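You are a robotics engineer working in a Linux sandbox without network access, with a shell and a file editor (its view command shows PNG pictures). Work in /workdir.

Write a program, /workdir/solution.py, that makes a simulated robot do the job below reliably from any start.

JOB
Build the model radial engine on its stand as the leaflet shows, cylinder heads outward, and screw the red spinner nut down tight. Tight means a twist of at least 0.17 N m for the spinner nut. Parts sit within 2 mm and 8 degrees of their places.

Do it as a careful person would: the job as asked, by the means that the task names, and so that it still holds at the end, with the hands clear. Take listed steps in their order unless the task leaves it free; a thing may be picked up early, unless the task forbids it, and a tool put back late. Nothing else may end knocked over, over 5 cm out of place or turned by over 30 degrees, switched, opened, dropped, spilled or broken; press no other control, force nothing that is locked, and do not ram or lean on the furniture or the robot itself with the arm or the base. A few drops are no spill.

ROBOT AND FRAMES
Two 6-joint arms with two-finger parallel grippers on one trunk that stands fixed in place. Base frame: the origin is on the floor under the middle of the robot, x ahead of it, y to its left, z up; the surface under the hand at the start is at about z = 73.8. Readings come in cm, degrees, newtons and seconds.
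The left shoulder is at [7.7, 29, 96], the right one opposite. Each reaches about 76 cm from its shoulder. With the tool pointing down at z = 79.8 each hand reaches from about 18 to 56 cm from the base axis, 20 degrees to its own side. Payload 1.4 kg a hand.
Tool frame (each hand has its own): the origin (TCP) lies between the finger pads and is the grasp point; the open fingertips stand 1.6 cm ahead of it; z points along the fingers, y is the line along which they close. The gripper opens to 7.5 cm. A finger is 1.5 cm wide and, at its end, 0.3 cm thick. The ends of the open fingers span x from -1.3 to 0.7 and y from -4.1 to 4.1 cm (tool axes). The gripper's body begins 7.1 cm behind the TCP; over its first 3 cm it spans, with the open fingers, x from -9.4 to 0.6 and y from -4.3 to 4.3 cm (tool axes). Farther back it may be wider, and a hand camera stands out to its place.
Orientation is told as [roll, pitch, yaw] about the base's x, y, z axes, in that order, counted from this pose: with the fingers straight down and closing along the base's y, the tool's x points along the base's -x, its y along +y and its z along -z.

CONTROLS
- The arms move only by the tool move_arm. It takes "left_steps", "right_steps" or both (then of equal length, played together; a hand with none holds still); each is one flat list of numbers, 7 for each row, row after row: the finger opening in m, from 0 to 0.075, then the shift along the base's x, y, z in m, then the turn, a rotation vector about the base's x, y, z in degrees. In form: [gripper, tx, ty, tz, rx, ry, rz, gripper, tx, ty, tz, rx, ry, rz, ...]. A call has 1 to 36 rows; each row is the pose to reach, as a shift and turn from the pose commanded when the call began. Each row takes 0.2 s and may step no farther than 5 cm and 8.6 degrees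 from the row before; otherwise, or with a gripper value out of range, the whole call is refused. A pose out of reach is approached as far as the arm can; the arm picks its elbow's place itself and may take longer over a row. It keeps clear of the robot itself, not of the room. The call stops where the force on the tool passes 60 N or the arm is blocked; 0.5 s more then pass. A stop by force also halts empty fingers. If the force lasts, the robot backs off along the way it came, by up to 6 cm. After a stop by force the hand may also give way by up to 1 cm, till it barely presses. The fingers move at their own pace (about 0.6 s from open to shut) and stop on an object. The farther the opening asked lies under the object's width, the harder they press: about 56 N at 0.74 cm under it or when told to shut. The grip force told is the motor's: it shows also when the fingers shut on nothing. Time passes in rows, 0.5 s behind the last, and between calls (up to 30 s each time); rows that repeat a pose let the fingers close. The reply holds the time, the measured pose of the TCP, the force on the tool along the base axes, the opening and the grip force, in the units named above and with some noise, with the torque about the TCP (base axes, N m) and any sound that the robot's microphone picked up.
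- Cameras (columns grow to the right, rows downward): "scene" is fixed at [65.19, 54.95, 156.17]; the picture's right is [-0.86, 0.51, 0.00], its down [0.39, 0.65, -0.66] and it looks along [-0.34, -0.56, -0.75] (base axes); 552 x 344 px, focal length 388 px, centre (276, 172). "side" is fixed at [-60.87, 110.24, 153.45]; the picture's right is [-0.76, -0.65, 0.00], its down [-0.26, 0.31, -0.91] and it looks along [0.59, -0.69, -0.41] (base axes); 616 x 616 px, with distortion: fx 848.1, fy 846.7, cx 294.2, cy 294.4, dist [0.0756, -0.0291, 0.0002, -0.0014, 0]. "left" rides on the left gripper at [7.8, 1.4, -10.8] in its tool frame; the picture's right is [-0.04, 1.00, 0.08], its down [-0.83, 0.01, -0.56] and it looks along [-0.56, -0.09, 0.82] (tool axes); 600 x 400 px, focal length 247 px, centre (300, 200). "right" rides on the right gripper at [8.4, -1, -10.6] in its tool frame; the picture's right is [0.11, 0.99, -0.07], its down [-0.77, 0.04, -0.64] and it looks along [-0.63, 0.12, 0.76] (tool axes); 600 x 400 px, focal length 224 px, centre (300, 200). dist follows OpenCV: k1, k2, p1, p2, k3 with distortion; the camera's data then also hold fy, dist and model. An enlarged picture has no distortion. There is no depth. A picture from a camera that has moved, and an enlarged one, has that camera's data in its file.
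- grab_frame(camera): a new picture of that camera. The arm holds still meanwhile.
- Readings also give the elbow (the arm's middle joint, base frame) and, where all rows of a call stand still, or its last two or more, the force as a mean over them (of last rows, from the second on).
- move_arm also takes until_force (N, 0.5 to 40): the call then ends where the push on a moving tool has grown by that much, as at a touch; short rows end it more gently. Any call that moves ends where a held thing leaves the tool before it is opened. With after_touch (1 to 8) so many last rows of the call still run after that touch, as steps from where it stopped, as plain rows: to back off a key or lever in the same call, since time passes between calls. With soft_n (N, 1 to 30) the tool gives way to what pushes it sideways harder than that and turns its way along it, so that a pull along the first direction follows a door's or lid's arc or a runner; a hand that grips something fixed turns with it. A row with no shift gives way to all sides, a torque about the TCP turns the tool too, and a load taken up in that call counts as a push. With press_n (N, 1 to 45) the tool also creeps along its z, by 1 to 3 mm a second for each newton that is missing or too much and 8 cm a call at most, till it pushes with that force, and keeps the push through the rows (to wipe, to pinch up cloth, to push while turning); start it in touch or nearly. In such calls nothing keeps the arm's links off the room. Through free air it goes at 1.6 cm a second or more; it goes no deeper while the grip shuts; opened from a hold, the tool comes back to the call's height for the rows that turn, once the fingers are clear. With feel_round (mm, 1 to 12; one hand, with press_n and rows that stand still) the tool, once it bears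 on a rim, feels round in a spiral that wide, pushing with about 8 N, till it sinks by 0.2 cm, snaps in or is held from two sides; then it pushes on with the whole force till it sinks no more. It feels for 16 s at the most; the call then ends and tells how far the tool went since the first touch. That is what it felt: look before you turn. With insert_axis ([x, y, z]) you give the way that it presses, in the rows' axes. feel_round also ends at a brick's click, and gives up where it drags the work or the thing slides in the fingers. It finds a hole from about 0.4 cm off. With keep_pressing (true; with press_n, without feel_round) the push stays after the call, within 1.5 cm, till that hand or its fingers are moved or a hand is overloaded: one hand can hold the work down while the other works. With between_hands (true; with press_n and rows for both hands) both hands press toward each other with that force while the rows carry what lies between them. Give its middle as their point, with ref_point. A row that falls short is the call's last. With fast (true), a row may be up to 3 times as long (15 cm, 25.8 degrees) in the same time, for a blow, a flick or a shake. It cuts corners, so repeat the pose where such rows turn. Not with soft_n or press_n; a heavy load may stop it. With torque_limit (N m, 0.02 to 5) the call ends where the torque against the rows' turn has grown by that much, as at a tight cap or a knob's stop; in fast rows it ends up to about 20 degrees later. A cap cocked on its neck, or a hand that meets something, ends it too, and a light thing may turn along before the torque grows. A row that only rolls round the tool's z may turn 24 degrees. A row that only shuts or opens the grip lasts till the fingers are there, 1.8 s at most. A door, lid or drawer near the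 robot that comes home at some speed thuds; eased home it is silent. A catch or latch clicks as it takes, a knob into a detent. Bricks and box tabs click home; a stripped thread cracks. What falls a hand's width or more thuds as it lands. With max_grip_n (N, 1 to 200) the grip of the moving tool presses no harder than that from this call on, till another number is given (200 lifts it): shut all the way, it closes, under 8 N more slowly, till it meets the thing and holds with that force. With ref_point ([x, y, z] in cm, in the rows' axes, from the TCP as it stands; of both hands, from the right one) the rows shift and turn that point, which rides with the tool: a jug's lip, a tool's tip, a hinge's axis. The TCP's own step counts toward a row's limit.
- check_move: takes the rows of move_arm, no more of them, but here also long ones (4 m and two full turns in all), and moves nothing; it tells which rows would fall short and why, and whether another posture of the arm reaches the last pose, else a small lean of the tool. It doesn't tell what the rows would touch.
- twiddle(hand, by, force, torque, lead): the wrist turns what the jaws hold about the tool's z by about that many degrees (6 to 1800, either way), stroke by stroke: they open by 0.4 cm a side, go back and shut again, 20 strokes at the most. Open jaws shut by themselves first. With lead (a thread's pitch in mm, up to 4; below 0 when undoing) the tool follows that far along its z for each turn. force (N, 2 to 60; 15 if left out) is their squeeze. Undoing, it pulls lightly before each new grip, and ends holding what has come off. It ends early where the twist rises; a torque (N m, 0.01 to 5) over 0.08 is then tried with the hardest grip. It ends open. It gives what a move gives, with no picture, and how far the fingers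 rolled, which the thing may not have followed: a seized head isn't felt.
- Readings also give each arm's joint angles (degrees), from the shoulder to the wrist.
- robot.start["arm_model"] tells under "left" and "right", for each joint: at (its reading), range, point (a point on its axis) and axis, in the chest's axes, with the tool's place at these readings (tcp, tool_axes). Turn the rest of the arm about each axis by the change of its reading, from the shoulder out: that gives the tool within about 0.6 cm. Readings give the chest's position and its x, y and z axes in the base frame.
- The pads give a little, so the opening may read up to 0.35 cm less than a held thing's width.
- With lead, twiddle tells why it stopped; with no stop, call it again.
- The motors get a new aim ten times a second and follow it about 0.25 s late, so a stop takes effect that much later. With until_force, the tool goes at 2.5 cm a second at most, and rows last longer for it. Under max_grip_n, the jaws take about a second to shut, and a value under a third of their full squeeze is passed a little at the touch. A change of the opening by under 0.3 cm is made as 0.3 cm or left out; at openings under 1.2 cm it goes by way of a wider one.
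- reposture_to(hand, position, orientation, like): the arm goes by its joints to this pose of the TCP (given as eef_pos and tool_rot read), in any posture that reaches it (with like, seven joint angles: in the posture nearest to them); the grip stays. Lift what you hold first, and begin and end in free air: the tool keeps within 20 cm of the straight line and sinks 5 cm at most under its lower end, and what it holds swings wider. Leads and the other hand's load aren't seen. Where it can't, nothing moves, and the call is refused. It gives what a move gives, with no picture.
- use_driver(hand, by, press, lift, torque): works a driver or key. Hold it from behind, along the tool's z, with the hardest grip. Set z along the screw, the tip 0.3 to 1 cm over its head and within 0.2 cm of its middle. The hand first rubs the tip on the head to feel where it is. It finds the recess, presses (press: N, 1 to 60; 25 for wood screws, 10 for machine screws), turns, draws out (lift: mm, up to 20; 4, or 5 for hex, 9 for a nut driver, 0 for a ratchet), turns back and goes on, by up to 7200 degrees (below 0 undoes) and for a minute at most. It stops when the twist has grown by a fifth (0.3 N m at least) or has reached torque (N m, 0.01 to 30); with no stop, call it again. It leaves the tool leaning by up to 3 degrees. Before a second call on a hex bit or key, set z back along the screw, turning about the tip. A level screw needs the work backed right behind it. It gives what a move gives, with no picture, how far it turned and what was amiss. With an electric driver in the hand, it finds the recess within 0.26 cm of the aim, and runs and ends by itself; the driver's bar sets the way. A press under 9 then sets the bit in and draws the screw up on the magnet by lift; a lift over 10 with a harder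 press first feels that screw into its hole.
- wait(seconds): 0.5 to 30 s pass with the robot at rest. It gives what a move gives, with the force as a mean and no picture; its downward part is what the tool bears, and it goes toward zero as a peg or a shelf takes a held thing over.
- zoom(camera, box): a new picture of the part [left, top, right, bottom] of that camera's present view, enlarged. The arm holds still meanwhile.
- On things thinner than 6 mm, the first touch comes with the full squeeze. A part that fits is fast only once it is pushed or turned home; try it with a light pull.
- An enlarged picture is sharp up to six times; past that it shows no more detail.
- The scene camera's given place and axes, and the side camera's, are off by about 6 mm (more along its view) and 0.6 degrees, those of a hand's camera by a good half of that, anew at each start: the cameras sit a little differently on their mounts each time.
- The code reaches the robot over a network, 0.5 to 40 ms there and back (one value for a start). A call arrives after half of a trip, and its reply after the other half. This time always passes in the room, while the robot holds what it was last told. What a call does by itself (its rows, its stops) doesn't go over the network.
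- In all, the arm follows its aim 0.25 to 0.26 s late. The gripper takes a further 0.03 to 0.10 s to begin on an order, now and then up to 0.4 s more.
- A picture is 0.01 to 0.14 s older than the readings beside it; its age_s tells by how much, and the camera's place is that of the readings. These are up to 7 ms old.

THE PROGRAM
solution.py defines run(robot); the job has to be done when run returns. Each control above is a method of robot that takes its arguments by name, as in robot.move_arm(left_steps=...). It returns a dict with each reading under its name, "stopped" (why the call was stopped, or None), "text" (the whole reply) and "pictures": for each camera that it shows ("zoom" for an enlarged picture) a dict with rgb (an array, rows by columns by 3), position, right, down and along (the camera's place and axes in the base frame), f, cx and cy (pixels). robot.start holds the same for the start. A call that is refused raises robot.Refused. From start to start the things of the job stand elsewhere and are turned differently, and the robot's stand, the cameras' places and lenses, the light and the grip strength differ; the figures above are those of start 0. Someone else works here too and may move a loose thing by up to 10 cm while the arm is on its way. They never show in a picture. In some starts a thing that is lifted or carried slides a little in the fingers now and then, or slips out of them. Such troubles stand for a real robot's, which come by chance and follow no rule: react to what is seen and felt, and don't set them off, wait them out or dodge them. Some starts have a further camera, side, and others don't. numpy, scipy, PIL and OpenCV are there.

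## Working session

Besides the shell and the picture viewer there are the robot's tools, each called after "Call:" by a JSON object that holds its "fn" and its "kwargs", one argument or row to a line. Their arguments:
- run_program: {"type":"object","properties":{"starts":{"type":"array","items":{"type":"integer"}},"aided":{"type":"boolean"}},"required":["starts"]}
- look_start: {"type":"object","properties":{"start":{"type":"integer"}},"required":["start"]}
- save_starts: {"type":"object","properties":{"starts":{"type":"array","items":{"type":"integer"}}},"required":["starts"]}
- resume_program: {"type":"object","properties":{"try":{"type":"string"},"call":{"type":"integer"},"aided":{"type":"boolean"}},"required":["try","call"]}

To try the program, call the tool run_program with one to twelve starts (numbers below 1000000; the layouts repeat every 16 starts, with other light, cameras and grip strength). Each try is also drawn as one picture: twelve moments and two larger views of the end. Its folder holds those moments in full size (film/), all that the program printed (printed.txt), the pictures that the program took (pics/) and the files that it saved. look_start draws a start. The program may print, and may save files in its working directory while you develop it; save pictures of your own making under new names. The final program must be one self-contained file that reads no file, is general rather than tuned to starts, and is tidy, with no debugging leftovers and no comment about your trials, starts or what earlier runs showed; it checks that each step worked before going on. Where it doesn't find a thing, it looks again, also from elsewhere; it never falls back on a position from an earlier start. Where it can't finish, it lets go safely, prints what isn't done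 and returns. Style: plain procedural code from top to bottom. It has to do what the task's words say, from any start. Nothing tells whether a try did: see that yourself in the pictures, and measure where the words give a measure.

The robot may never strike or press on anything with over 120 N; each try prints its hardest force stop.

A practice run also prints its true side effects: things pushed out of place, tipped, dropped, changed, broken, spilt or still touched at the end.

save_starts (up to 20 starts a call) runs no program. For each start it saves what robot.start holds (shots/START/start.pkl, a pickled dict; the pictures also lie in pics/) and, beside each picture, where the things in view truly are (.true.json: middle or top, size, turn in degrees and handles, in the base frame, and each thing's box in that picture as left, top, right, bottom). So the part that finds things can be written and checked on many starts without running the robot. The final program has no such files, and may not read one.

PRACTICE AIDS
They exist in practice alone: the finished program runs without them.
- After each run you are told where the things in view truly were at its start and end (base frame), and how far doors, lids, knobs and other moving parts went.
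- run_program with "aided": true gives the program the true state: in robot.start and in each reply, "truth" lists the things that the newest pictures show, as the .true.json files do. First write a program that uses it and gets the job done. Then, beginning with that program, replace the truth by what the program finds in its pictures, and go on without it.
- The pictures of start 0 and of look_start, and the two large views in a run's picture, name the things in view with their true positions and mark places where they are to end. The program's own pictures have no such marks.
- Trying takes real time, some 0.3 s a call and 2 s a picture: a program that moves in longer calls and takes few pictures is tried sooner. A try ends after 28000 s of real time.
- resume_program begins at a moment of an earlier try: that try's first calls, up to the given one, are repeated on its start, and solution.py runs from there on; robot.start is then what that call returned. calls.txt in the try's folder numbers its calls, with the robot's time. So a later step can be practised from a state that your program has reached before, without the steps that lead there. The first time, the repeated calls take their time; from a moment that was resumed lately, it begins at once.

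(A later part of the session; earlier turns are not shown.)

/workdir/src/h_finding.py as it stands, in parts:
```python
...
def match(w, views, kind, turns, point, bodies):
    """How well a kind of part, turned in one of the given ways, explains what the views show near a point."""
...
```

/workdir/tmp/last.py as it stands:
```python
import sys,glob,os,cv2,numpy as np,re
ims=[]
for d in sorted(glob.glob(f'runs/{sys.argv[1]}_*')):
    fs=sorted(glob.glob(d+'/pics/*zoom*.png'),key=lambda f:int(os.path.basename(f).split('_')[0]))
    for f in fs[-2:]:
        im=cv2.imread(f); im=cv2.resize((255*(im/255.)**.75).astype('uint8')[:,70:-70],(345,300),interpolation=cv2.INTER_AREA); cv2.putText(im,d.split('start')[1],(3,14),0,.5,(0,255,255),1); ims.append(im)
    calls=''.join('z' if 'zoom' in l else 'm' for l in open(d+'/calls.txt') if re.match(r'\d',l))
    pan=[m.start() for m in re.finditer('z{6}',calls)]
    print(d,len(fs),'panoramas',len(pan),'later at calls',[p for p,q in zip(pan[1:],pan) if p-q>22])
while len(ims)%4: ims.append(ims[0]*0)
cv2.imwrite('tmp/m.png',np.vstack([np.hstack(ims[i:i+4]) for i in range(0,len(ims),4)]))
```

Call:
{"fn": "run_program", "kwargs": {
  "starts": [3008,3009,3010,3011,3012,3013,3014,3015]
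}}

```text
start 3008: the program ran to its end; ended at 1179 s after 726 calls; force stops 0; side effects: none; picture: runs/035_start3008/film.png
truly, at the start (base frame, cm): engine stand middle [47.3, -0.6, 77.5], turned -83.0 degrees; model crankshaft middle [45.9, 31.8, 79.3], turned -119.0 degrees; finned cylinder middle [41.4, -35.3, 76.1], turned 159.0 degrees; finned cylinder middle [54.9, -18.3, 76.1], turned -152.0 degrees; finned cylinder middle [43.2, -16.3, 76.1], turned 165.0 degrees; finned cylinder middle [31.5, 25.2, 76.1], turned -41.0 degrees; finned cylinder middle [30.2, -1.3, 76.1], turned -71.0 degrees; finned cylinder middle [49.7, 23.4, 76.1], turned 39.0 degrees; finned cylinder middle [38.6, 34.5, 76.1], turned -8.0 degrees; finned cylinder middle [50.1, -33.8, 76.1], turned 26.0 degrees; finned cylinder middle [56.1, 22.3, 76.1], turned -132.0 degrees; ignition ring middle [61.1, -29.2, 75.2], turned 143.0 degrees; large brass gear middle [49.3, -44.3, 74.9], turned 165.0 degrees; gear cover middle [25.4, 11.7, 75.2], turned 156.0 degrees; small steel gear middle [44.2, -24.0, 75.2], turned 95.0 degrees; nose case middle [34.9, -35.7, 75.4], turned 102.0 degrees
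truly, at the end (base frame, cm): engine stand middle [47.3, -0.6, 77.5], turned -86.0 degrees; model crankshaft middle [47.3, -0.6, 83.8], turned -177.0 degrees; finned cylinder middle [40.8, 1.2, 78.9], turned 165.0 degrees; finned cylinder middle [44.4, -6.6, 78.9], turned -115.0 degrees; finned cylinder middle [49.0, -7.1, 78.9], turned -76.0 degrees; finned cylinder middle [52.1, 4.1, 78.9], turned 44.0 degrees; finned cylinder middle [43.5, 5.0, 78.9], turned 124.0 degrees; finned cylinder middle [54.0, -0.1, 78.9], turned 4.0 degrees; finned cylinder middle [41.1, -3.4, 78.9], turned -155.0 degrees; finned cylinder middle [52.8, -4.5, 78.9], turned -36.0 degrees; finned cylinder middle [48.0, 6.1, 78.9], turned 85.0 degrees; ignition ring middle [47.3, -0.5, 80.8], turned -176.0 degrees; large brass gear middle [47.3, -0.6, 81.0], turned -93.0 degrees; gear cover middle [47.3, -0.6, 82.2], turned -16.0 degrees; small steel gear middle [47.3, -0.6, 83.4], turned 154.0 degrees; nose case middle [47.3, -0.6, 84.6], turned 66.0 degrees
The engine is built and its spinner nut is tight.

start 3009: the program ran to its end; ended at 1188 s after 724 calls; force stops 0; side effects: none; picture: runs/035_start3009/film.png
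truly, at the start (base frame, cm): engine stand middle [41.8, -10.1, 78.3], turned -88.0 degrees; model crankshaft middle [49.9, 23.0, 80.3], turned 75.0 degrees; finned cylinder middle [33.5, -39.0, 76.7], turned -88.0 degrees; finned cylinder middle [26.6, -23.0, 76.7], turned -51.0 degrees; finned cylinder middle [29.8, 13.4, 76.7], turned -96.0 degrees; finned cylinder middle [35.3, 21.2, 76.7], turned -97.0 degrees; finned cylinder middle [27.1, -10.7, 76.7], turned -65.0 degrees; finned cylinder middle [52.5, 16.9, 76.7], turned 164.0 degrees; finned cylinder middle [53.9, 2.7, 76.7], turned 74.0 degrees; finned cylinder middle [45.9, -45.2, 76.7], turned -163.0 degrees; finned cylinder middle [24.7, 9.0, 76.3], turned -159.0 degrees; ignition ring middle [40.3, -27.6, 75.7], turned 142.0 degrees; large brass gear middle [24.0, -33.4, 75.8], turned 173.0 degrees; gear cover middle [24.8, 1.0, 75.6], turned -159.0 degrees; small steel gear middle [24.0, -39.3, 75.7], turned 69.0 degrees; nose case middle [37.4, -43.8, 75.9], turned -71.0 degrees
truly, at the end (base frame, cm): engine stand middle [41.9, -10.0, 78.3], turned -88.0 degrees; model crankshaft middle [41.9, -10.1, 85.4], turned 1.0 degrees; finned cylinder middle [47.5, -5.0, 79.9], turned 43.0 degrees; finned cylinder middle [47.8, -14.8, 79.9], turned -38.0 degrees; finned cylinder middle [43.5, -17.5, 79.9], turned -78.0 degrees; finned cylinder middle [34.7, -7.7, 79.9], turned 163.0 degrees; finned cylinder middle [49.5, -9.7, 79.9], turned 2.0 degrees; finned cylinder middle [42.9, -2.6, 79.9], turned 82.0 degrees; finned cylinder middle [34.9, -12.9, 79.9], turned -158.0 degrees; finned cylinder middle [37.8, -3.6, 79.9], turned 123.0 degrees; finned cylinder middle [38.3, -16.7, 79.9], turned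 -118.0 degrees; ignition ring middle [41.9, -10.0, 82.0], turned 13.0 degrees; large brass gear middle [41.9, -10.0, 82.2], turned 0.0 degrees; gear cover middle [41.9, -10.0, 83.6], turned -81.0 degrees; small steel gear middle [41.9, -10.0, 84.9], turned -109.0 degrees; nose case middle [41.9, -10.0, 86.3], turned 9.0 degrees
The engine is built and its spinner nut is tight.

start 3010: the program ran to its end; ended at 1114 s after 718 calls; force stops 0; side effects: none; picture: runs/035_start3010/film.png
truly, at the start (base frame, cm): engine stand middle [42.1, -8.2, 77.6], turned -93.0 degrees; model crankshaft middle [56.3, 21.7, 79.5], turned 123.0 degrees; finned cylinder middle [44.3, -46.0, 76.1], turned 150.0 degrees; finned cylinder middle [28.0, -18.7, 76.1], turned 63.0 degrees; finned cylinder middle [51.0, 28.1, 76.1], turned 173.0 degrees; finned cylinder middle [40.2, 19.5, 76.1], turned 158.0 degrees; finned cylinder middle [21.7, -21.3, 76.1], turned -50.0 degrees; finned cylinder middle [53.8, 12.1, 76.1], turned -94.0 degrees; finned cylinder middle [34.9, 13.0, 76.1], turned -112.0 degrees; finned cylinder middle [45.2, -35.4, 76.1], turned -77.0 degrees; finned cylinder middle [26.0, -8.3, 76.1], turned 10.0 degrees; ignition ring middle [37.0, -30.4, 75.1], turned -106.0 degrees; large brass gear middle [29.5, 1.8, 75.3], turned -146.0 degrees; gear cover middle [31.7, -40.9, 75.3], turned 46.0 degrees; small steel gear middle [21.3, -39.8, 75.2], turned 22.0 degrees; nose case middle [30.3, -26.2, 75.3], turned 127.0 degrees
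truly, at the end (base frame, cm): engine stand middle [42.1, -8.1, 77.6], turned -93.0 degrees; model crankshaft middle [42.1, -8.1, 84.3], turned 85.0 degrees; finned cylinder middle [42.9, -15.2, 79.1], turned -83.0 degrees; finned cylinder middle [49.2, -8.6, 79.1], turned -3.0 degrees; finned cylinder middle [38.9, -1.7, 79.1], turned 117.0 degrees; finned cylinder middle [43.7, -1.2, 79.1], turned 77.0 degrees; finned cylinder middle [35.3, -10.2, 79.1], turned -163.0 degrees; finned cylinder middle [38.2, -14.1, 79.1], turned -125.0 degrees; finned cylinder middle [35.5, -5.4, 79.1], turned 157.0 degrees; finned cylinder middle [47.8, -3.8, 79.1], turned 37.0 degrees; finned cylinder middle [47.3, -13.0, 79.1], turned -43.0 degrees; ignition ring middle [42.1, -8.1, 81.1], turned -107.0 degrees; large brass gear middle [42.1, -8.1, 81.2], turned 178.0 degrees; gear cover middle [42.1, -8.2, 82.6], turned -91.0 degrees; small steel gear middle [42.1, -8.2, 83.8], turned -87.0 degrees; nose case middle [42.0, -8.2, 85.1], turned 93.0 degrees
The engine is built and its spinner nut is tight.

start 3011: the program ran to its end; ended at 1185 s after 733 calls; force stops 0; side effects: none; picture: runs/035_start3011/film.png
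truly, at the start (base frame, cm): engine stand middle [46.5, -21.2, 78.4], turned -167.0 degrees; model crankshaft middle [59.2, 16.4, 80.4], turned -167.0 degrees; finned cylinder middle [51.7, -45.8, 76.9], turned -12.0 degrees; finned cylinder middle [42.4, 0.1, 76.9], turned 178.0 degrees; finned cylinder middle [33.8, -2.7, 76.9], turned -139.0 degrees; finned cylinder middle [45.2, 14.1, 76.9], turned 119.0 degrees; finned cylinder middle [23.2, -39.7, 76.6], turned 172.0 degrees; finned cylinder middle [58.5, 5.9, 76.9], turned -42.0 degrees; finned cylinder middle [61.2, -1.3, 76.9], turned -128.0 degrees; finned cylinder middle [45.0, -52.3, 76.9], turned 139.0 degrees; finned cylinder middle [39.1, 18.2, 76.9], turned 138.0 degrees; ignition ring middle [50.0, -38.2, 75.9], turned 59.0 degrees; large brass gear middle [41.4, 8.0, 76.0], turned -160.0 degrees; gear cover middle [33.4, -48.6, 76.1], turned -125.0 degrees; small steel gear middle [38.9, -38.6, 75.9], turned 159.0 degrees; nose case middle [35.2, -34.5, 76.1], turned -107.0 degrees
truly, at the end (base frame, cm): engine stand middle [46.6, -21.3, 78.4], turned -167.0 degrees; model crankshaft middle [46.6, -21.3, 85.3], turned -169.0 degrees; finned cylinder middle [53.9, -20.9, 79.9], turned 3.0 degrees; finned cylinder middle [47.5, -14.0, 79.9], turned 83.0 degrees; finned cylinder middle [48.1, -28.4, 79.9], turned -78.0 degrees; finned cylinder middle [52.3, -25.7, 79.9], turned -38.0 degrees; finned cylinder middle [39.8, -24.1, 79.9], turned -157.0 degrees; finned cylinder middle [39.6, -19.1, 79.9], turned 163.0 degrees; finned cylinder middle [43.2, -27.7, 79.9], turned -118.0 degrees; finned cylinder middle [42.6, -15.1, 79.9], turned 122.0 degrees; finned cylinder middle [51.9, -16.3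, 79.9], turned 42.0 degrees; ignition ring middle [46.6, -21.3, 82.0], turned 65.0 degrees; large brass gear middle [46.6, -21.3, 82.1], turned 168.0 degrees; gear cover middle [46.6, -21.3, 83.5], turned -53.0 degrees; small steel gear middle [46.6, -21.3, 84.8], turned -141.0 degrees; nose case middle [46.6, -21.3, 86.1], turned -68.0 degrees
The engine is built and its spinner nut is tight.

start 3012: the program ran to its end; ended at 1231 s after 831 calls; force stops 0; side effects: none; picture: runs/035_start3012/film.png
truly, at the start (base frame, cm): engine stand middle [44.9, 2.7, 77.0], turned -76.0 degrees; model crankshaft middle [41.4, 33.3, 78.9], turned -174.0 degrees; finned cylinder middle [52.9, -22.6, 75.5], turned 141.0 degrees; finned cylinder middle [26.9, -17.0, 74.7], turned -95.0 degrees; finned cylinder middle [29.6, 9.4, 75.5], turned 166.0 degrees; finned cylinder middle [28.6, 29.1, 75.5], turned 55.0 degrees; finned cylinder middle [51.4, -9.4, 75.5], turned -103.0 degrees; finned cylinder middle [45.8, 27.8, 75.5], turned -134.0 degrees; finned cylinder middle [29.7, 20.8, 75.5], turned 103.0 degrees; finned cylinder middle [38.1, -31.5, 75.5], turned -89.0 degrees; finned cylinder middle [48.1, 16.5, 75.5], turned 105.0 degrees; ignition ring middle [45.3, -19.9, 74.6], turned -98.0 degrees; large brass gear middle [45.9, -30.8, 74.7], turned -124.0 degrees; gear cover middle [21.6, 18.7, 74.4], turned 0.0 degrees; small steel gear middle [48.8, -38.0, 73.7], turned 42.0 degrees; nose case middle [32.4, -33.6, 74.7], turned 120.0 degrees
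truly, at the end (base frame, cm): engine stand middle [44.9, 2.8, 77.0], turned -76.0 degrees; model crankshaft middle [44.9, 2.8, 83.6], turned 102.0 degrees; finned cylinder middle [43.0, -4.0, 78.5], turned -106.0 degrees; finned cylinder middle [40.0, 7.8, 78.5], turned 133.0 degrees; finned cylinder middle [47.8, -3.7, 78.5], turned -66.0 degrees; finned cylinder middle [51.8, 4.5, 78.5], turned 14.0 degrees; finned cylinder middle [38.0, 3.5, 78.5], turned 173.0 degrees; finned cylinder middle [49.1, 8.5, 78.5], turned 54.0 degrees; finned cylinder middle [39.1, -1.1, 78.5], turned -147.0 degrees; finned cylinder middle [51.2, -0.4, 78.5], turned -26.0 degrees; finned cylinder middle [44.5, 9.8, 78.5], turned 94.0 degrees; ignition ring middle [45.0, 2.8, 80.5], turned -51.0 degrees; large brass gear middle [45.0, 2.8, 80.6], turned -31.0 degrees; gear cover middle [45.0, 2.8, 81.9], turned 59.0 degrees; small steel gear middle [45.0, 2.7, 83.2], turned 87.0 degrees; nose case middle [45.0, 2.7, 84.4], turned 90.0 degrees
The engine is built and its spinner nut is tight.

start 3013: the program ran to its end; ended at 1142 s after 750 calls; force stops 0; side effects: none; picture: runs/035_start3013/film.png
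truly, at the start (base frame, cm): engine stand middle [56.4, -10.2, 77.0], turned 166.0 degrees; model crankshaft middle [62.4, 21.4, 78.9], turned -53.0 degrees; finned cylinder middle [62.5, -39.9, 75.5], turned -79.0 degrees; finned cylinder middle [35.2, -15.6, 75.2], turned -130.0 degrees; finned cylinder middle [40.2, -9.6, 75.5], turned 173.0 degrees; finned cylinder middle [48.5, 18.9, 75.5], turned 64.0 degrees; finned cylinder middle [38.4, 3.2, 75.5], turned 91.0 degrees; finned cylinder middle [60.8, 13.8, 75.5], turned -168.0 degrees; finned cylinder middle [67.5, 27.3, 75.5], turned -177.0 degrees; finned cylinder middle [43.1, -26.9, 75.5], turned 57.0 degrees; finned cylinder middle [40.1, 17.7, 75.5], turned 68.0 degrees; ignition ring middle [52.0, -27.6, 74.5], turned 3.0 degrees; large brass gear middle [36.6, -31.2, 74.6], turned -78.0 degrees; gear cover middle [41.2, 24.8, 74.6], turned -93.0 degrees; small steel gear middle [40.0, -40.5, 74.5], turned -146.0 degrees; nose case middle [40.4, -48.0, 73.8], turned 165.0 degrees
truly, at the end (base frame, cm): engine stand middle [56.4, -10.2, 77.0], turned 166.0 degrees; model crankshaft middle [56.4, -10.2, 83.9], turned -105.0 degrees; finned cylinder middle [63.2, -13.2, 78.5], turned -24.0 degrees; finned cylinder middle [51.2, -5.1, 78.5], turned 137.0 degrees; finned cylinder middle [55.6, -3.0, 78.5], turned 96.0 degrees; finned cylinder middle [54.7, -17.3, 78.5], turned -104.0 degrees; finned cylinder middle [60.5, -4.1, 78.5], turned 56.0 degrees; finned cylinder middle [49.2, -9.7, 78.5], turned 177.0 degrees; finned cylinder middle [50.5, -14.5, 78.5], turned -144.0 degrees; finned cylinder middle [63.4, -8.2, 78.5], turned 17.0 degrees; finned cylinder middle [59.7, -16.8, 78.5],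 turned -64.0 degrees; ignition ring middle [56.4, -10.1, 80.6], turned 0.0 degrees; large brass gear middle [56.4, -10.2, 80.7], turned -120.0 degrees; gear cover middle [56.4, -10.2, 82.1], turned -136.0 degrees; small steel gear middle [56.4, -10.2, 83.4], turned -172.0 degrees; nose case middle [56.4, -10.2, 84.7], turned 154.0 degrees
The engine is built and its spinner nut is tight.

start 3014: the program ran to its end; ended at 1350 s after 902 calls; force stops 0; side effects: none; picture: runs/035_start3014/film.png
truly, at the start (base frame, cm): engine stand middle [56.4, -0.1, 77.9], turned -88.0 degrees; model crankshaft middle [64.2, 31.3, 79.9], turned 93.0 degrees; finned cylinder middle [65.0, -26.7, 76.4], turned 77.0 degrees; finned cylinder middle [41.5, 5.2, 76.4], turned 5.0 degrees; finned cylinder middle [39.7, -1.7, 76.4], turned 172.0 degrees; finned cylinder middle [46.6, 28.1, 76.4], turned 116.0 degrees; finned cylinder middle [34.2, -21.0, 76.0], turned -179.0 degrees; finned cylinder middle [62.7, 25.6, 76.4], turned 168.0 degrees; finned cylinder middle [41.2, 10.0, 76.4], turned -167.0 degrees; finned cylinder middle [61.0, -38.5, 76.4], turned -3.0 degrees; finned cylinder middle [55.2, 13.7, 76.4], turned -151.0 degrees; ignition ring middle [48.9, -17.7, 75.3], turned -72.0 degrees; large brass gear middle [52.0, -31.3, 75.5], turned -69.0 degrees; gear cover middle [36.4, 19.1, 75.2], turned 151.0 degrees; small steel gear middle [42.3, -24.7, 75.4], turned -30.0 degrees; nose case middle [41.0, -32.0, 75.5], turned 137.0 degrees
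truly, at the end (base frame, cm): engine stand middle [56.5, -0.1, 78.0], turned -88.0 degrees; model crankshaft middle [56.5, -0.1, 85.0], turned 91.0 degrees; finned cylinder middle [49.5, -2.9, 79.5], turned -158.0 degrees; finned cylinder middle [64.0, 0.2, 79.5], turned 1.0 degrees; finned cylinder middle [58.1, -7.4, 79.5], turned -78.0 degrees; finned cylinder middle [57.5, 7.4, 79.5], turned 82.0 degrees; finned cylinder middle [62.1, 4.9, 79.5], turned 42.0 degrees; finned cylinder middle [52.5, 6.3, 79.5], turned 122.0 degrees; finned cylinder middle [53.0, -6.8, 79.5], turned -118.0 degrees; finned cylinder middle [62.4, -4.8, 79.5], turned -38.0 degrees; finned cylinder middle [49.3, 2.1, 79.5], turned 162.0 degrees; ignition ring middle [56.5, -0.1, 81.7], turned -10.0 degrees; large brass gear middle [56.5, -0.1, 81.8], turned -64.0 degrees; gear cover middle [56.5, -0.1, 83.2], turned 84.0 degrees; small steel gear middle [56.4, -0.1, 84.5], turned 50.0 degrees; nose case middle [56.4, -0.1, 85.8], turned -131.0 degrees
The engine is built and its spinner nut is tight.

start 3015: the program ran to its end; ended at 1178 s after 720 calls; force stops 0; side effects: none; picture: runs/035_start3015/film.png
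truly, at the start (base frame, cm): engine stand middle [40.9, -5.0, 77.8], turned -86.0 degrees; model crankshaft middle [47.4, 26.8, 79.7], turned 1.0 degrees; finned cylinder middle [54.6, -36.9, 76.2], turned 70.0 degrees; finned cylinder middle [32.3, -18.3, 76.2], turned 18.0 degrees; finned cylinder middle [27.6, -0.7, 76.2], turned -18.0 degrees; finned cylinder middle [33.3, 21.3, 76.2], turned 104.0 degrees; finned cylinder middle [50.0, -16.9, 76.2], turned 117.0 degrees; finned cylinder middle [45.4, 20.5, 76.2], turned -107.0 degrees; finned cylinder middle [53.0, 19.6, 76.2], turned 123.0 degrees; finned cylinder middle [43.9, -38.8, 76.2], turned -175.0 degrees; finned cylinder middle [25.1, 23.0, 76.2], turned -95.0 degrees; ignition ring middle [41.6, -25.3, 75.2], turned -173.0 degrees; large brass gear middle [35.1, -37.6, 75.4], turned 47.0 degrees; gear cover middle [23.1, -10.3, 75.2], turned -16.0 degrees; small steel gear middle [35.4, -30.2, 75.3], turned 119.0 degrees; nose case middle [50.4, -23.7, 75.4], turned 99.0 degrees
truly, at the end (base frame, cm): engine stand middle [40.9, -4.9, 77.8], turned -87.0 degrees; model crankshaft middle [40.9, -4.9, 84.6], turned -88.0 degrees; finned cylinder middle [36.9, 1.1, 79.3], turned 123.0 degrees; finned cylinder middle [48.2, -4.5, 79.3], turned 3.0 degrees; finned cylinder middle [34.2, -7.8, 79.3], turned -157.0 degrees; finned cylinder middle [41.7, 2.3, 79.3], turned 84.0 degrees; finned cylinder middle [46.7, -9.3, 79.3], turned -37.0 degrees; finned cylinder middle [33.9, -2.9, 79.3], turned 164.0 degrees; finned cylinder middle [37.6, -11.4, 79.3], turned -117.0 degrees; finned cylinder middle [42.5, -12.0, 79.3], turned -77.0 degrees; finned cylinder middle [46.2, 0.1, 79.3], turned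 43.0 degrees; ignition ring middle [40.9, -4.9, 81.3], turned -163.0 degrees; large brass gear middle [40.9, -4.9, 81.5], turned 35.0 degrees; gear cover middle [40.9, -4.9, 82.8], turned -40.0 degrees; small steel gear middle [40.9, -4.9, 84.1], turned 92.0 degrees; nose case middle [40.9, -4.9, 85.4], turned 115.0 degrees
The engine is built and its spinner nut is tight.
```

```bash
cd /workdir && python3 tmp/last.py 035 && for d in runs/035_*; do echo $d; cat $d/printed.txt | tail -3; done; cat tmp/before.py
```

```text
runs/035_start3008 322 panoramas 8 later at calls []
runs/035_start3009 308 panoramas 8 later at calls []
runs/035_start3010 332 panoramas 14 later at calls [225]
runs/035_start3011 313 panoramas 8 later at calls []
runs/035_start3012 390 panoramas 14 later at calls [571]
runs/035_start3013 327 panoramas 8 later at calls []
runs/035_start3014 403 panoramas 14 later at calls [203]
runs/035_start3015 310 panoramas 8 later at calls []
runs/035_start3008
The engine is built and its spinner nut is tight.
runs/035_start3009
The engine is built and its spinner nut is tight.
runs/035_start3010
The engine is built and its spinner nut is tight.
runs/035_start3011
The engine is built and its spinner nut is tight.
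runs/035_start3012
The engine is built and its spinner nut is tight.
runs/035_start3013
The engine is built and its spinner nut is tight.
runs/035_start3014
The engine is built and its spinner nut is tight.
runs/035_start3015
The engine is built and its spinner nut is tight.
import sys,glob,os,cv2,numpy as np,re
rows=[]
for d in sorted(glob.glob(f'runs/{sys.argv[1]}_*')):
    fs=sorted(glob.glob(d+'/pics/*zoom*.png'),key=lambda f:int(os.path.basename(f).split('_')[0]))
    L=[l.split() for l in open(d+'/calls.txt') if re.match(r'\d',l)]
    calls=''.join(l[-1][0] for l in L)
    pan=[m.start() for m in re.finditer('z{6}',calls)]
    for p in [p for p,q in zip(pan[1:],pan) if p-q>22]:
        n=calls[:p].count('z'); zs=[i for i,c in enumerate(calls) if c=='z']; print(d,p,calls[p-30:p+6]); ims=[]
        for k in list(range(n-4,n))+[n+36]:
            im=cv2.imread(fs[k]); im=cv2.resize((255*(im/255.)**.75).astype('uint8'),(300,200),interpolation=cv2.INTER_AREA); cv2.putText(im,d.split('start')[1]+f' c{zs[k]+1} {L[zs[k]][1]}s',(3,14),0,.5,(0,255,255),1); ims.append(im)
        rows.append(np.hstack(ims))
cv2.imwrite('tmp/m.png',np.vstack(rows))
```

View /workdir/tmp/m.png

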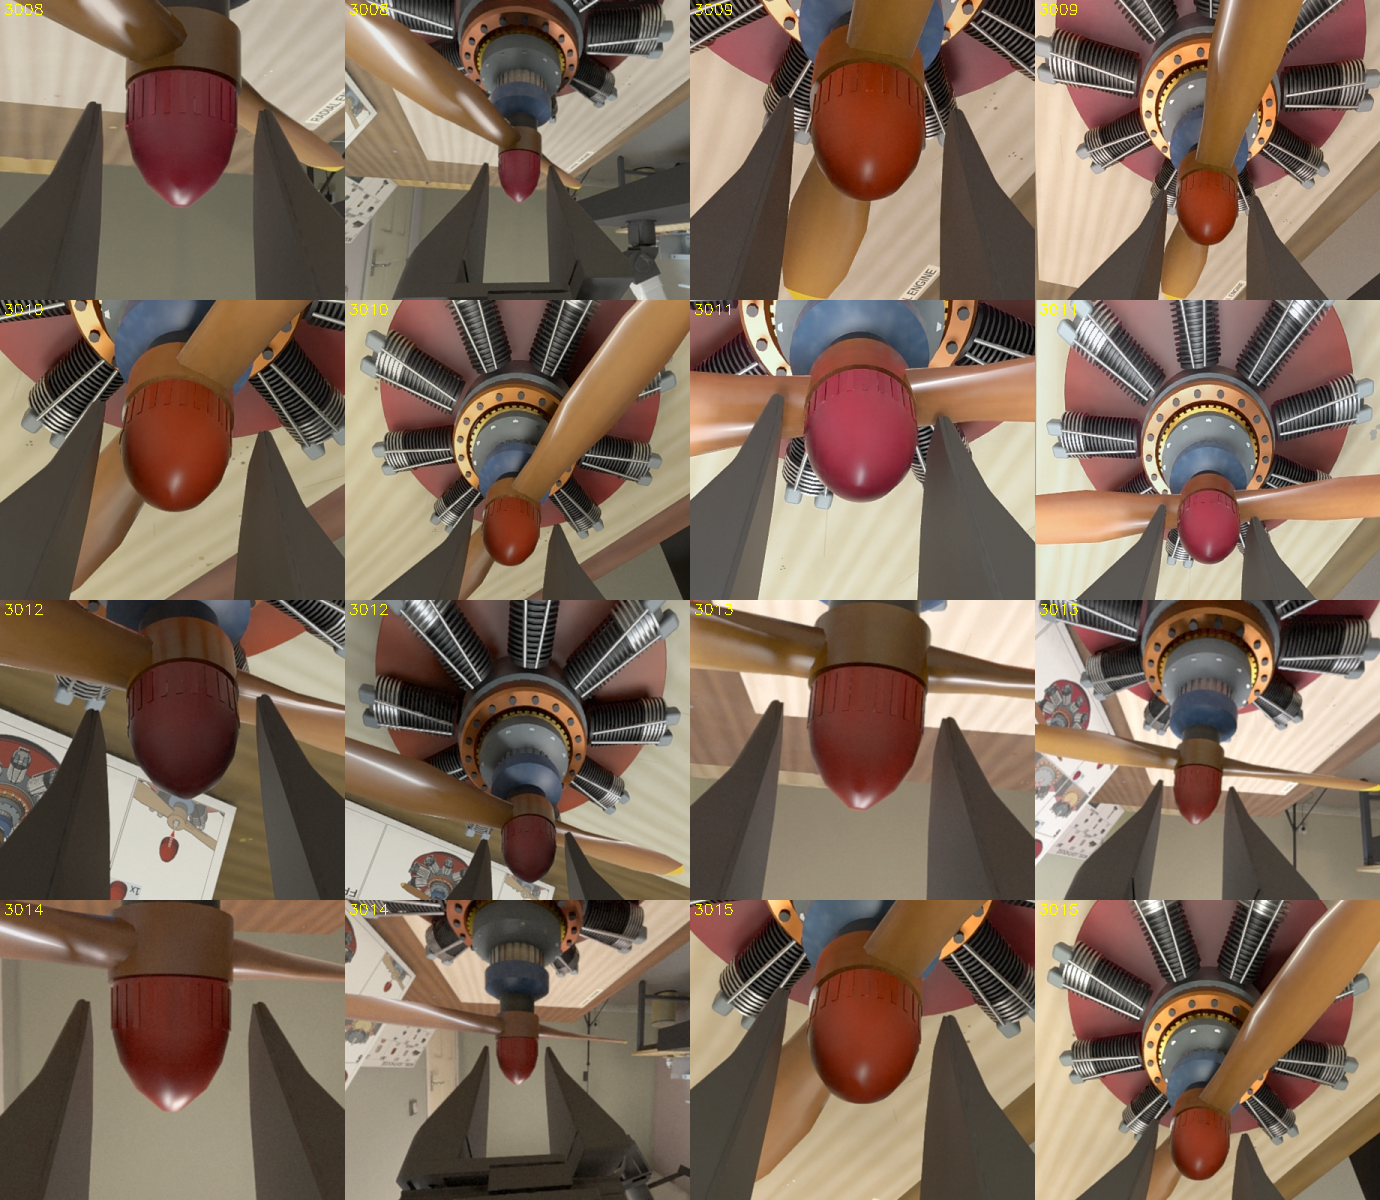

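```bash
cd /workdir && python3 tmp/before.py 035; cat tmp/probe_undo.py; cat tmp/seq.py
```

```text
runs/035_start3010 225 zmmmmzmzzmzzmzzmzzmzzmmzzmmzmmzzzzzz
runs/035_start3012 571 zmmmmmmmzmzzmzzmmmzzmmzzmmmzmmzzzzzz
runs/035_start3014 203 mmzmmmmmmmzmmzzmzzmzzmmzzmmzmmzzzzzz
import numpy as np
from scipy.spatial.transform import Rotation as R
def run(robot):
    h = min(("left", "right"), key=lambda h: robot.start[h + "_eef_pos"][2])
    g = robot.start[h + "_finger_gap"] / 100
    print(h, robot.start[h + "_eef_pos"], robot.start[h + "_tool_rot"], g)
    rot = lambda r: R.from_euler("xyz", r[h + "_tool_rot"], degrees=True)
    mv = lambda g, a, **k: robot.move_arm(**{h + "_steps": [g, 0, 0, 0, 0, 0, a] * 3}, **k)
    def sweep(g, r0, n):
        out = []
        for k in range(n):
            r = mv(g, 0.7)
            out.append(f"{(rot(r) * rot(r0).inv()).as_rotvec(degrees=True)[2]:.1f}/{r[h + '_torque'][2]:.2f}")
        print(*out)
    sweep(g, mv(g, 0), 8)
    mv(g, -5.6)
    sweep(0, mv(0, 0, max_grip_n=200), 50)
import sys,glob,os,cv2,numpy as np,re
d='runs/'+sys.argv[1]
fs=sorted(glob.glob(d+'/pics/*zoom*.png'),key=lambda f:int(os.path.basename(f).split('_')[0]))
L=[l.split() for l in open(d+'/calls.txt') if re.match(r'\d',l) and 'zoom' in l]; ims=[]
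for f,l in zip(fs,L):
    if int(sys.argv[2])<=int(l[0])<=int(sys.argv[3]):
        im=cv2.imread(f); im=cv2.resize((255*(im/255.)**.75).astype('uint8'),(300,200),interpolation=cv2.INTER_AREA); cv2.putText(im,f'c{l[0]} {l[1]}s',(3,14),0,.5,(0,255,255),1); ims.append(im)
while len(ims)%4: ims.append(ims[0]*0)
cv2.imwrite('tmp/m.png',np.vstack([np.hstack(ims[i:i+4]) for i in range(0,len(ims),4)]))
```

View /workdir/tmp/m.png

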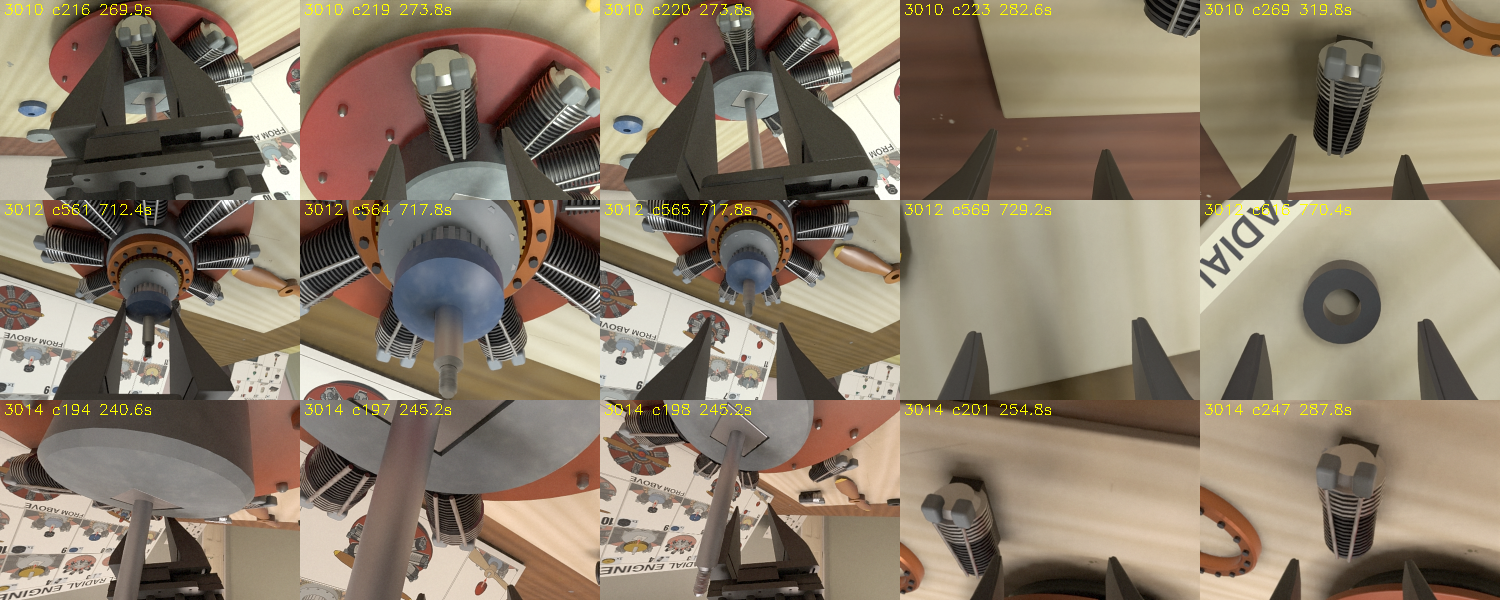

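```bash
cd /workdir && head -20 runs/035_start3014/calls.txt; python3 - <<'E'
import re,glob
for d in ['runs/035_start3014','runs/035_start3012','runs/035_start3015']:
    L=[l.split() for l in open(d+'/calls.txt') if re.match(r'\d',l)]
    s=''.join(l[-1][0] for l in L)
    print(d)
    for i in range(0,len(s),100): print(i,L[i][1],s[i:i+100])
E
```

```text
1 1.1 s reposture_to
2 3.8 s move_arm
3 3.8 s zoom
4 3.8 s zoom
5 3.9 s zoom
6 3.9 s zoom
7 3.9 s zoom
8 3.9 s zoom
9 4.6 s reposture_to
10 7.5 s move_arm
11 7.5 s zoom
12 7.5 s zoom
13 7.5 s zoom
14 7.5 s zoom
15 7.5 s zoom
16 7.5 s zoom
17 11.5 s move_arm
18 13.4 s move_arm
19 13.4 s zoom
20 13.4 s zoom
runs/035_start3014
0 1.1 rmzzzzzzrmzzzzzzmmzzzzzzmzzzzzzmzmzmzmzzzzzzmmzzzzzzmzzzzzzmzmzmzmzzzzzzmmzmmmmmmzmzzmzzmzzmmzzmmzmm
100 115.6 mmzmzzmzzmzzmzzmzzmzzmzzmmzzmzmmmmmmzmzzmzzmzzmzzmzzmzzmmzzmzmmmmzmmzmmmmmmzmmmmmmmzmmzzmzzmzzmmzzmm
200 254.8 zmmzzzzzzmzzzzzzmzzzzzzmmzzzzzzmzzzzzzmzzzzzzmzmmmmzmmzzmzzmzzmmzzmmmzmmmmzmzzmzzmzzmzzmzzmzzmzzmmzz
300 353.9 mmmzmmmmzmzzmzzmzzmzzmzzmzzmzzmmzzmmzmmmmzmzzmzzmzzmzzmzzmzzmzzmmzzmmzmmmmmzmzzmzzmzzmzzmzzmmzzmmmzm
400 473.9 mmmmmmzmzmmmmzmmmmzmzzmzzmzzmmzzmzmmmmmzmzzmzzmmmzzmmzzmzmmmmzmzzmzzmmmzzmmzzmzzmmmzzmmzzmmzzmmzzmmz
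500 607.2 zmmzzmmmmzzmmzzmmzzmmzzmmzzmmmmmzmmmmmzmzzmzzmmmzzmmzzmzmmmmzmzzmzzmmmzzmmzzmmzmmmmmzmmzzmzzmmmzzmmz
600 748.3 zmmzmmmmzmzzmzzmmmzzmmzzmzmmmmmmzmmmzmmmmmzmmzzmzzmmzzmmzzmzzmmzzmzmmmmzmzzmzzmzzmmmmmmzzmzzmmmmmmzz
700 904.5 mmmmmmzzmmmmmmzzmmmmmmzzmmmmmmzzmmmmmmzzmmmmmmzzmmmmmmzzmmmmmmzzmmmmmmzzmmmmmmzzmmmmmmzzmmmmmmzzmmmm
800 1138.0 mmzzmmmmmmzzmmmmmmzzmmmmmmzzmmmmmmzzmmmmmmzzmmmmmmzzmmmmzzmmmmmmzzmmmmzzmmmmmmzzmmmrmzzmmmrmzzmmmmmr
900 1348.2 mm
runs/035_start3012
0 1.1 rmzzzzzzrmzzzzzzmmzzzzzzmzzzzzzmzmzmzmzzzzzzmmzzzzzzmzzzzzzmzmzmzmzzzzzzmmzmmmmmzmzzmzzmzzmmzzmmzmmm
100 120.2 mzmzzmzzmzzmmzzmmzmmmmzmzzmzzmzzmmzzmmmmzmmmmmzmmmzzmzzmzzmzzmzzmzzmzzmmzzmmzmmmmzmmmzzmzzmzzmzzmzzm
200 255.8 mzzmmmzmmmmmmzmmzzmzzmzzmzzmzzmzzmzzmmzzmmmmzmmmmmmmzmzzmzzmzzmmzzmzmmmmmmzmmzzmzzmzzmmzzmmmzmmmmmzm
300 390.0 zzmzzmzzmmzzmmzmmmmmzmmzzmzzmzzmzzmzzmzzmzzmzzmzzmzzmzzmzzmzzmzzmzzmzzmzzmmzzmzmmmmzmmzzmzzmmmzzmmzz
400 500.9 mzmmmmzmzzmzzmmmzzmzzmmmzzmmzzmzzmmzzmmzzmmzzmmmzzmmmmzzmmzzmmzzmmmzzmmzzmmzzmmzzmmzzmmzzmmmzmmmmzmz
500 626.5 zmzzmmmzzmmzzmmzmmmmmmzmzmzzmzzmmmzzmmzzmzmmmmmmmzmzzmzzmmmzzmmzzmmmzmmzzzzzzmzzzzzzmzzzzzzmmzzzzzzm
600 750.8 zzzzzzmzzzzzzmmzmmmmzmmzzmzzmmmzzmmzzmmzmmmmzmzzmzzmmzzmmzzmzzmmzmmmmzmmzzmzzmzzmmmmmmzzmzzmmmmmmzzm
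700 907.8 mmmmmzzmmmmmmzzmmmmmmzzmmmmmmzzmmmmmmzzmmmmmmzzmmmmmmzzmmmmmmzzmmmmmmzzmmmmmmzzmmmmmmzzmmmmmmzzmmmmm
800 1189.8 mzzmmmrmzzmmmrmzzmmmrmzzmmmmmrm
runs/035_start3015
0 1.1 rmzzzzzzrmzzzzzzmmzzzzzzmzzzzzzmzmzmzmzzzzzzmmzzzzzzmzzzzzzmzmzmzmzzzzzzmmzmmmmzmmzzmzzmzzmmzzmzmmmm
100 113.0 zmmzzmzzmzzmmzzmmzmmmmzmzzmzzmzzmzzmzzmmzzmmzmmmmmzmmzzmzzmzzmzzmzzmmzzmmmzmmmmzmzzmzzmzzmmzzmmmmzmm
200 250.1 mmmzmzzmzzmzzmzzmzzmmzzmmzmmmmzmmzzmzzmzzmmzzmmmzmmmmmmmzmmzzmzzmzzmzzmzzmmzzmzmmmmmzmmzmmmmmzmmmmmz
300 400.7 mzzmzzmzzmmzzmmzmmmmzmmzmmmmzmmmmzmzzmzzmzzmzzmzzmmzzmzmmmmzmzzmzzmmmzzmmzzmmzmmmmzmzzmzzmmmzzmmzzmm
400 549.7 mzzmmzzmmzzmmzzmmmmzmmmmmmmmzmzzmzzmmmzzmmzzmmzmmmmzmzzmzzmmmzzmmzzmzmmmmzmzzmzzmmmzzmmzzmmmzmmmmzmz
500 702.0 zmzzmmmzzmmzzmzmmmmzmzzmzzmmzzmmzzmzzmmzmmmmzmmzzmzzmzzmmmmmmzzmzzmmmmmmzzmmmmmmzzmmmmmmzzmmmmmmzzmm
600 890.0 mmmmzzmmmmmmzzmmmmmmzzmmmmmmzzmmmmmmzzmmmmmmzzmmmmmmzzmmmmmmzzmmmmmmzzmmmmmmzzmmmrmzzmmmmzzmmmrmzzmm
700 1150.4 mrmzzmmmrmzzmmmmmrmm
```

View /workdir/runs/035_start3014/film.png

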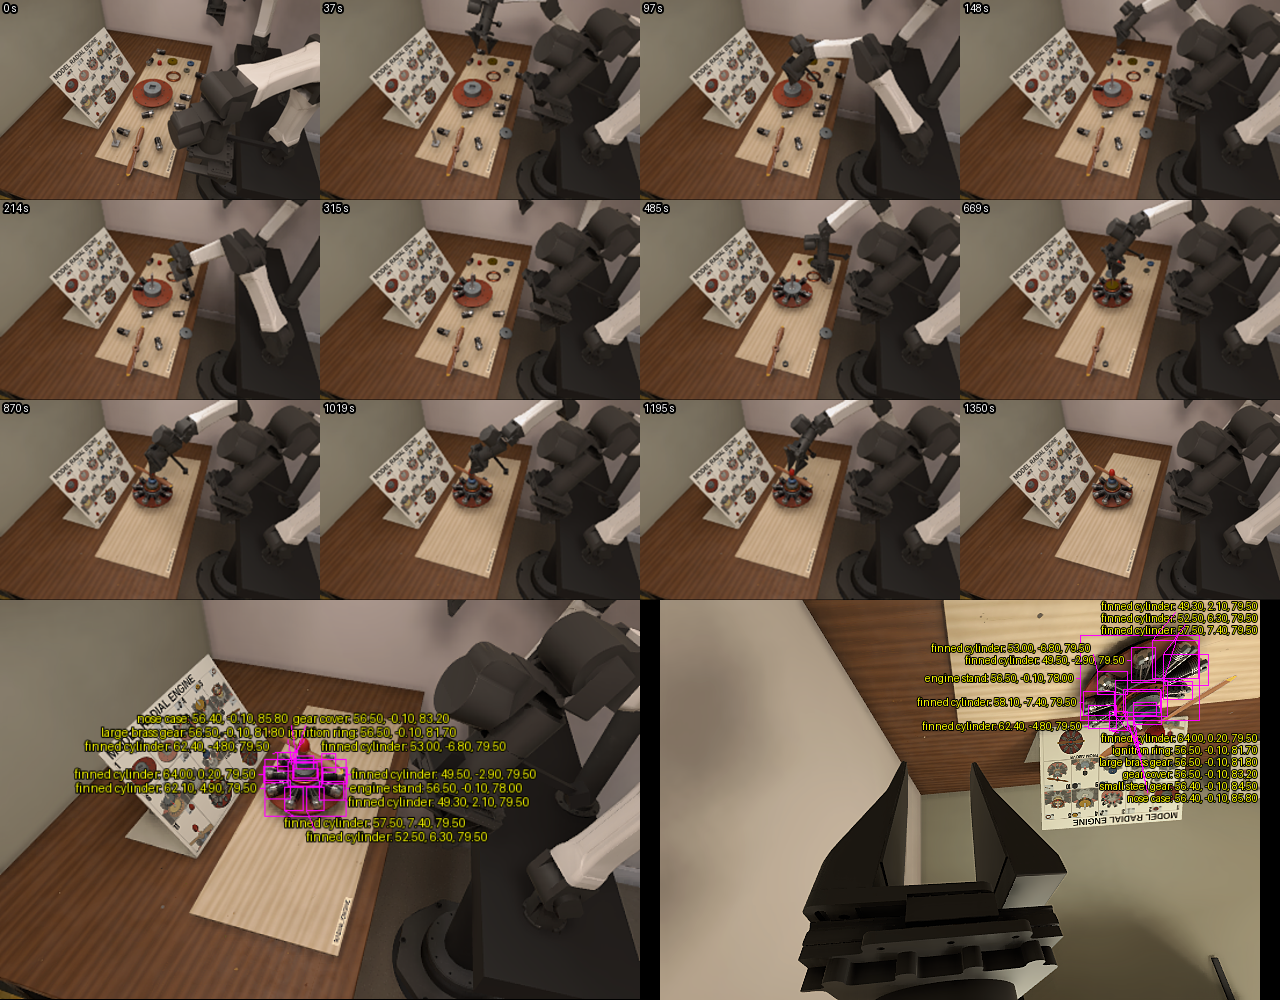

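```bash
cd /workdir && python3 - <<'E'
import re,glob,os,cv2,numpy as np
# runs of four or more single close looks in a row = a part picked more than once
rows=[]
for d in sorted(glob.glob('runs/035_*')):
    fs=sorted(glob.glob(d+'/pics/*zoom*.png'),key=lambda f:int(os.path.basename(f).split('_')[0]))
    L=[l.split() for l in open(d+'/calls.txt') if re.match(r'\d',l)]
    s=''.join(l[-1][0] for l in L).replace('r','m')
    for m in re.finditer(r'(?:m+z(?!z)){4,}',s):
        if m.start()<70: continue
        idx=[i for i in range(m.start(),m.end()) if s[i]=='z']
        print(d,m.start(),m.end(),m.group(),len(idx))
        ims=[]
        for i in idx[:6]:
            k=s[:i].count('z'); im=cv2.imread(fs[k]); im=cv2.resize((255*(im/255.)**.75).astype('uint8'),(240,160),interpolation=cv2.INTER_AREA); cv2.putText(im,d.split('start')[1]+f' c{i+1}',(3,14),0,.5,(0,255,255),1); ims.append(im)
        while len(ims)<6: ims.append(ims[0]*0)
        rows.append(np.hstack(ims))
cv2.imwrite('tmp/m.png',np.vstack(rows))
E
```

```text
runs/035_start3009 264 287 mmzmmmmmmmzmzmmmmzmmmmz 5
runs/035_start3009 307 330 mmzmmmmzmzmmmmzmmmmmmmz 5
runs/035_start3010 337 360 mmmzmmmmzmzmmmmmmzmmmmz 5
runs/035_start3011 277 301 mmzmmmmmzmzmmmmmmmzmmmmz 5
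runs/035_start3011 315 335 mzmmmmzmmzmmmmzmmmmz 5
runs/035_start3011 485 510 mmmzmmmmzmzmmmmmmmzmmmmmz 5
runs/035_start3013 267 293 mmzmmmmmmzmmmzmmmmmmzmmmmz 5
runs/035_start3013 349 371 mzmmmmmmzmzmmmmmzmmmmz 5
runs/035_start3013 523 544 mmzmmmmzmzmmmmmzmmmmz 5
runs/035_start3014 159 184 mzmmmmzmmzmmmmmmzmmmmmmmz 5
runs/035_start3014 395 419 mmmzmmmmmmmzmzmmmmzmmmmz 5
runs/035_start3014 624 643 mzmmmmmmzmmmzmmmmmz 4
runs/035_start3015 277 300 mzmmmmmzmmzmmmmmzmmmmmz 5
runs/035_start3015 313 334 mmzmmmmzmmzmmmmzmmmmz 5
```

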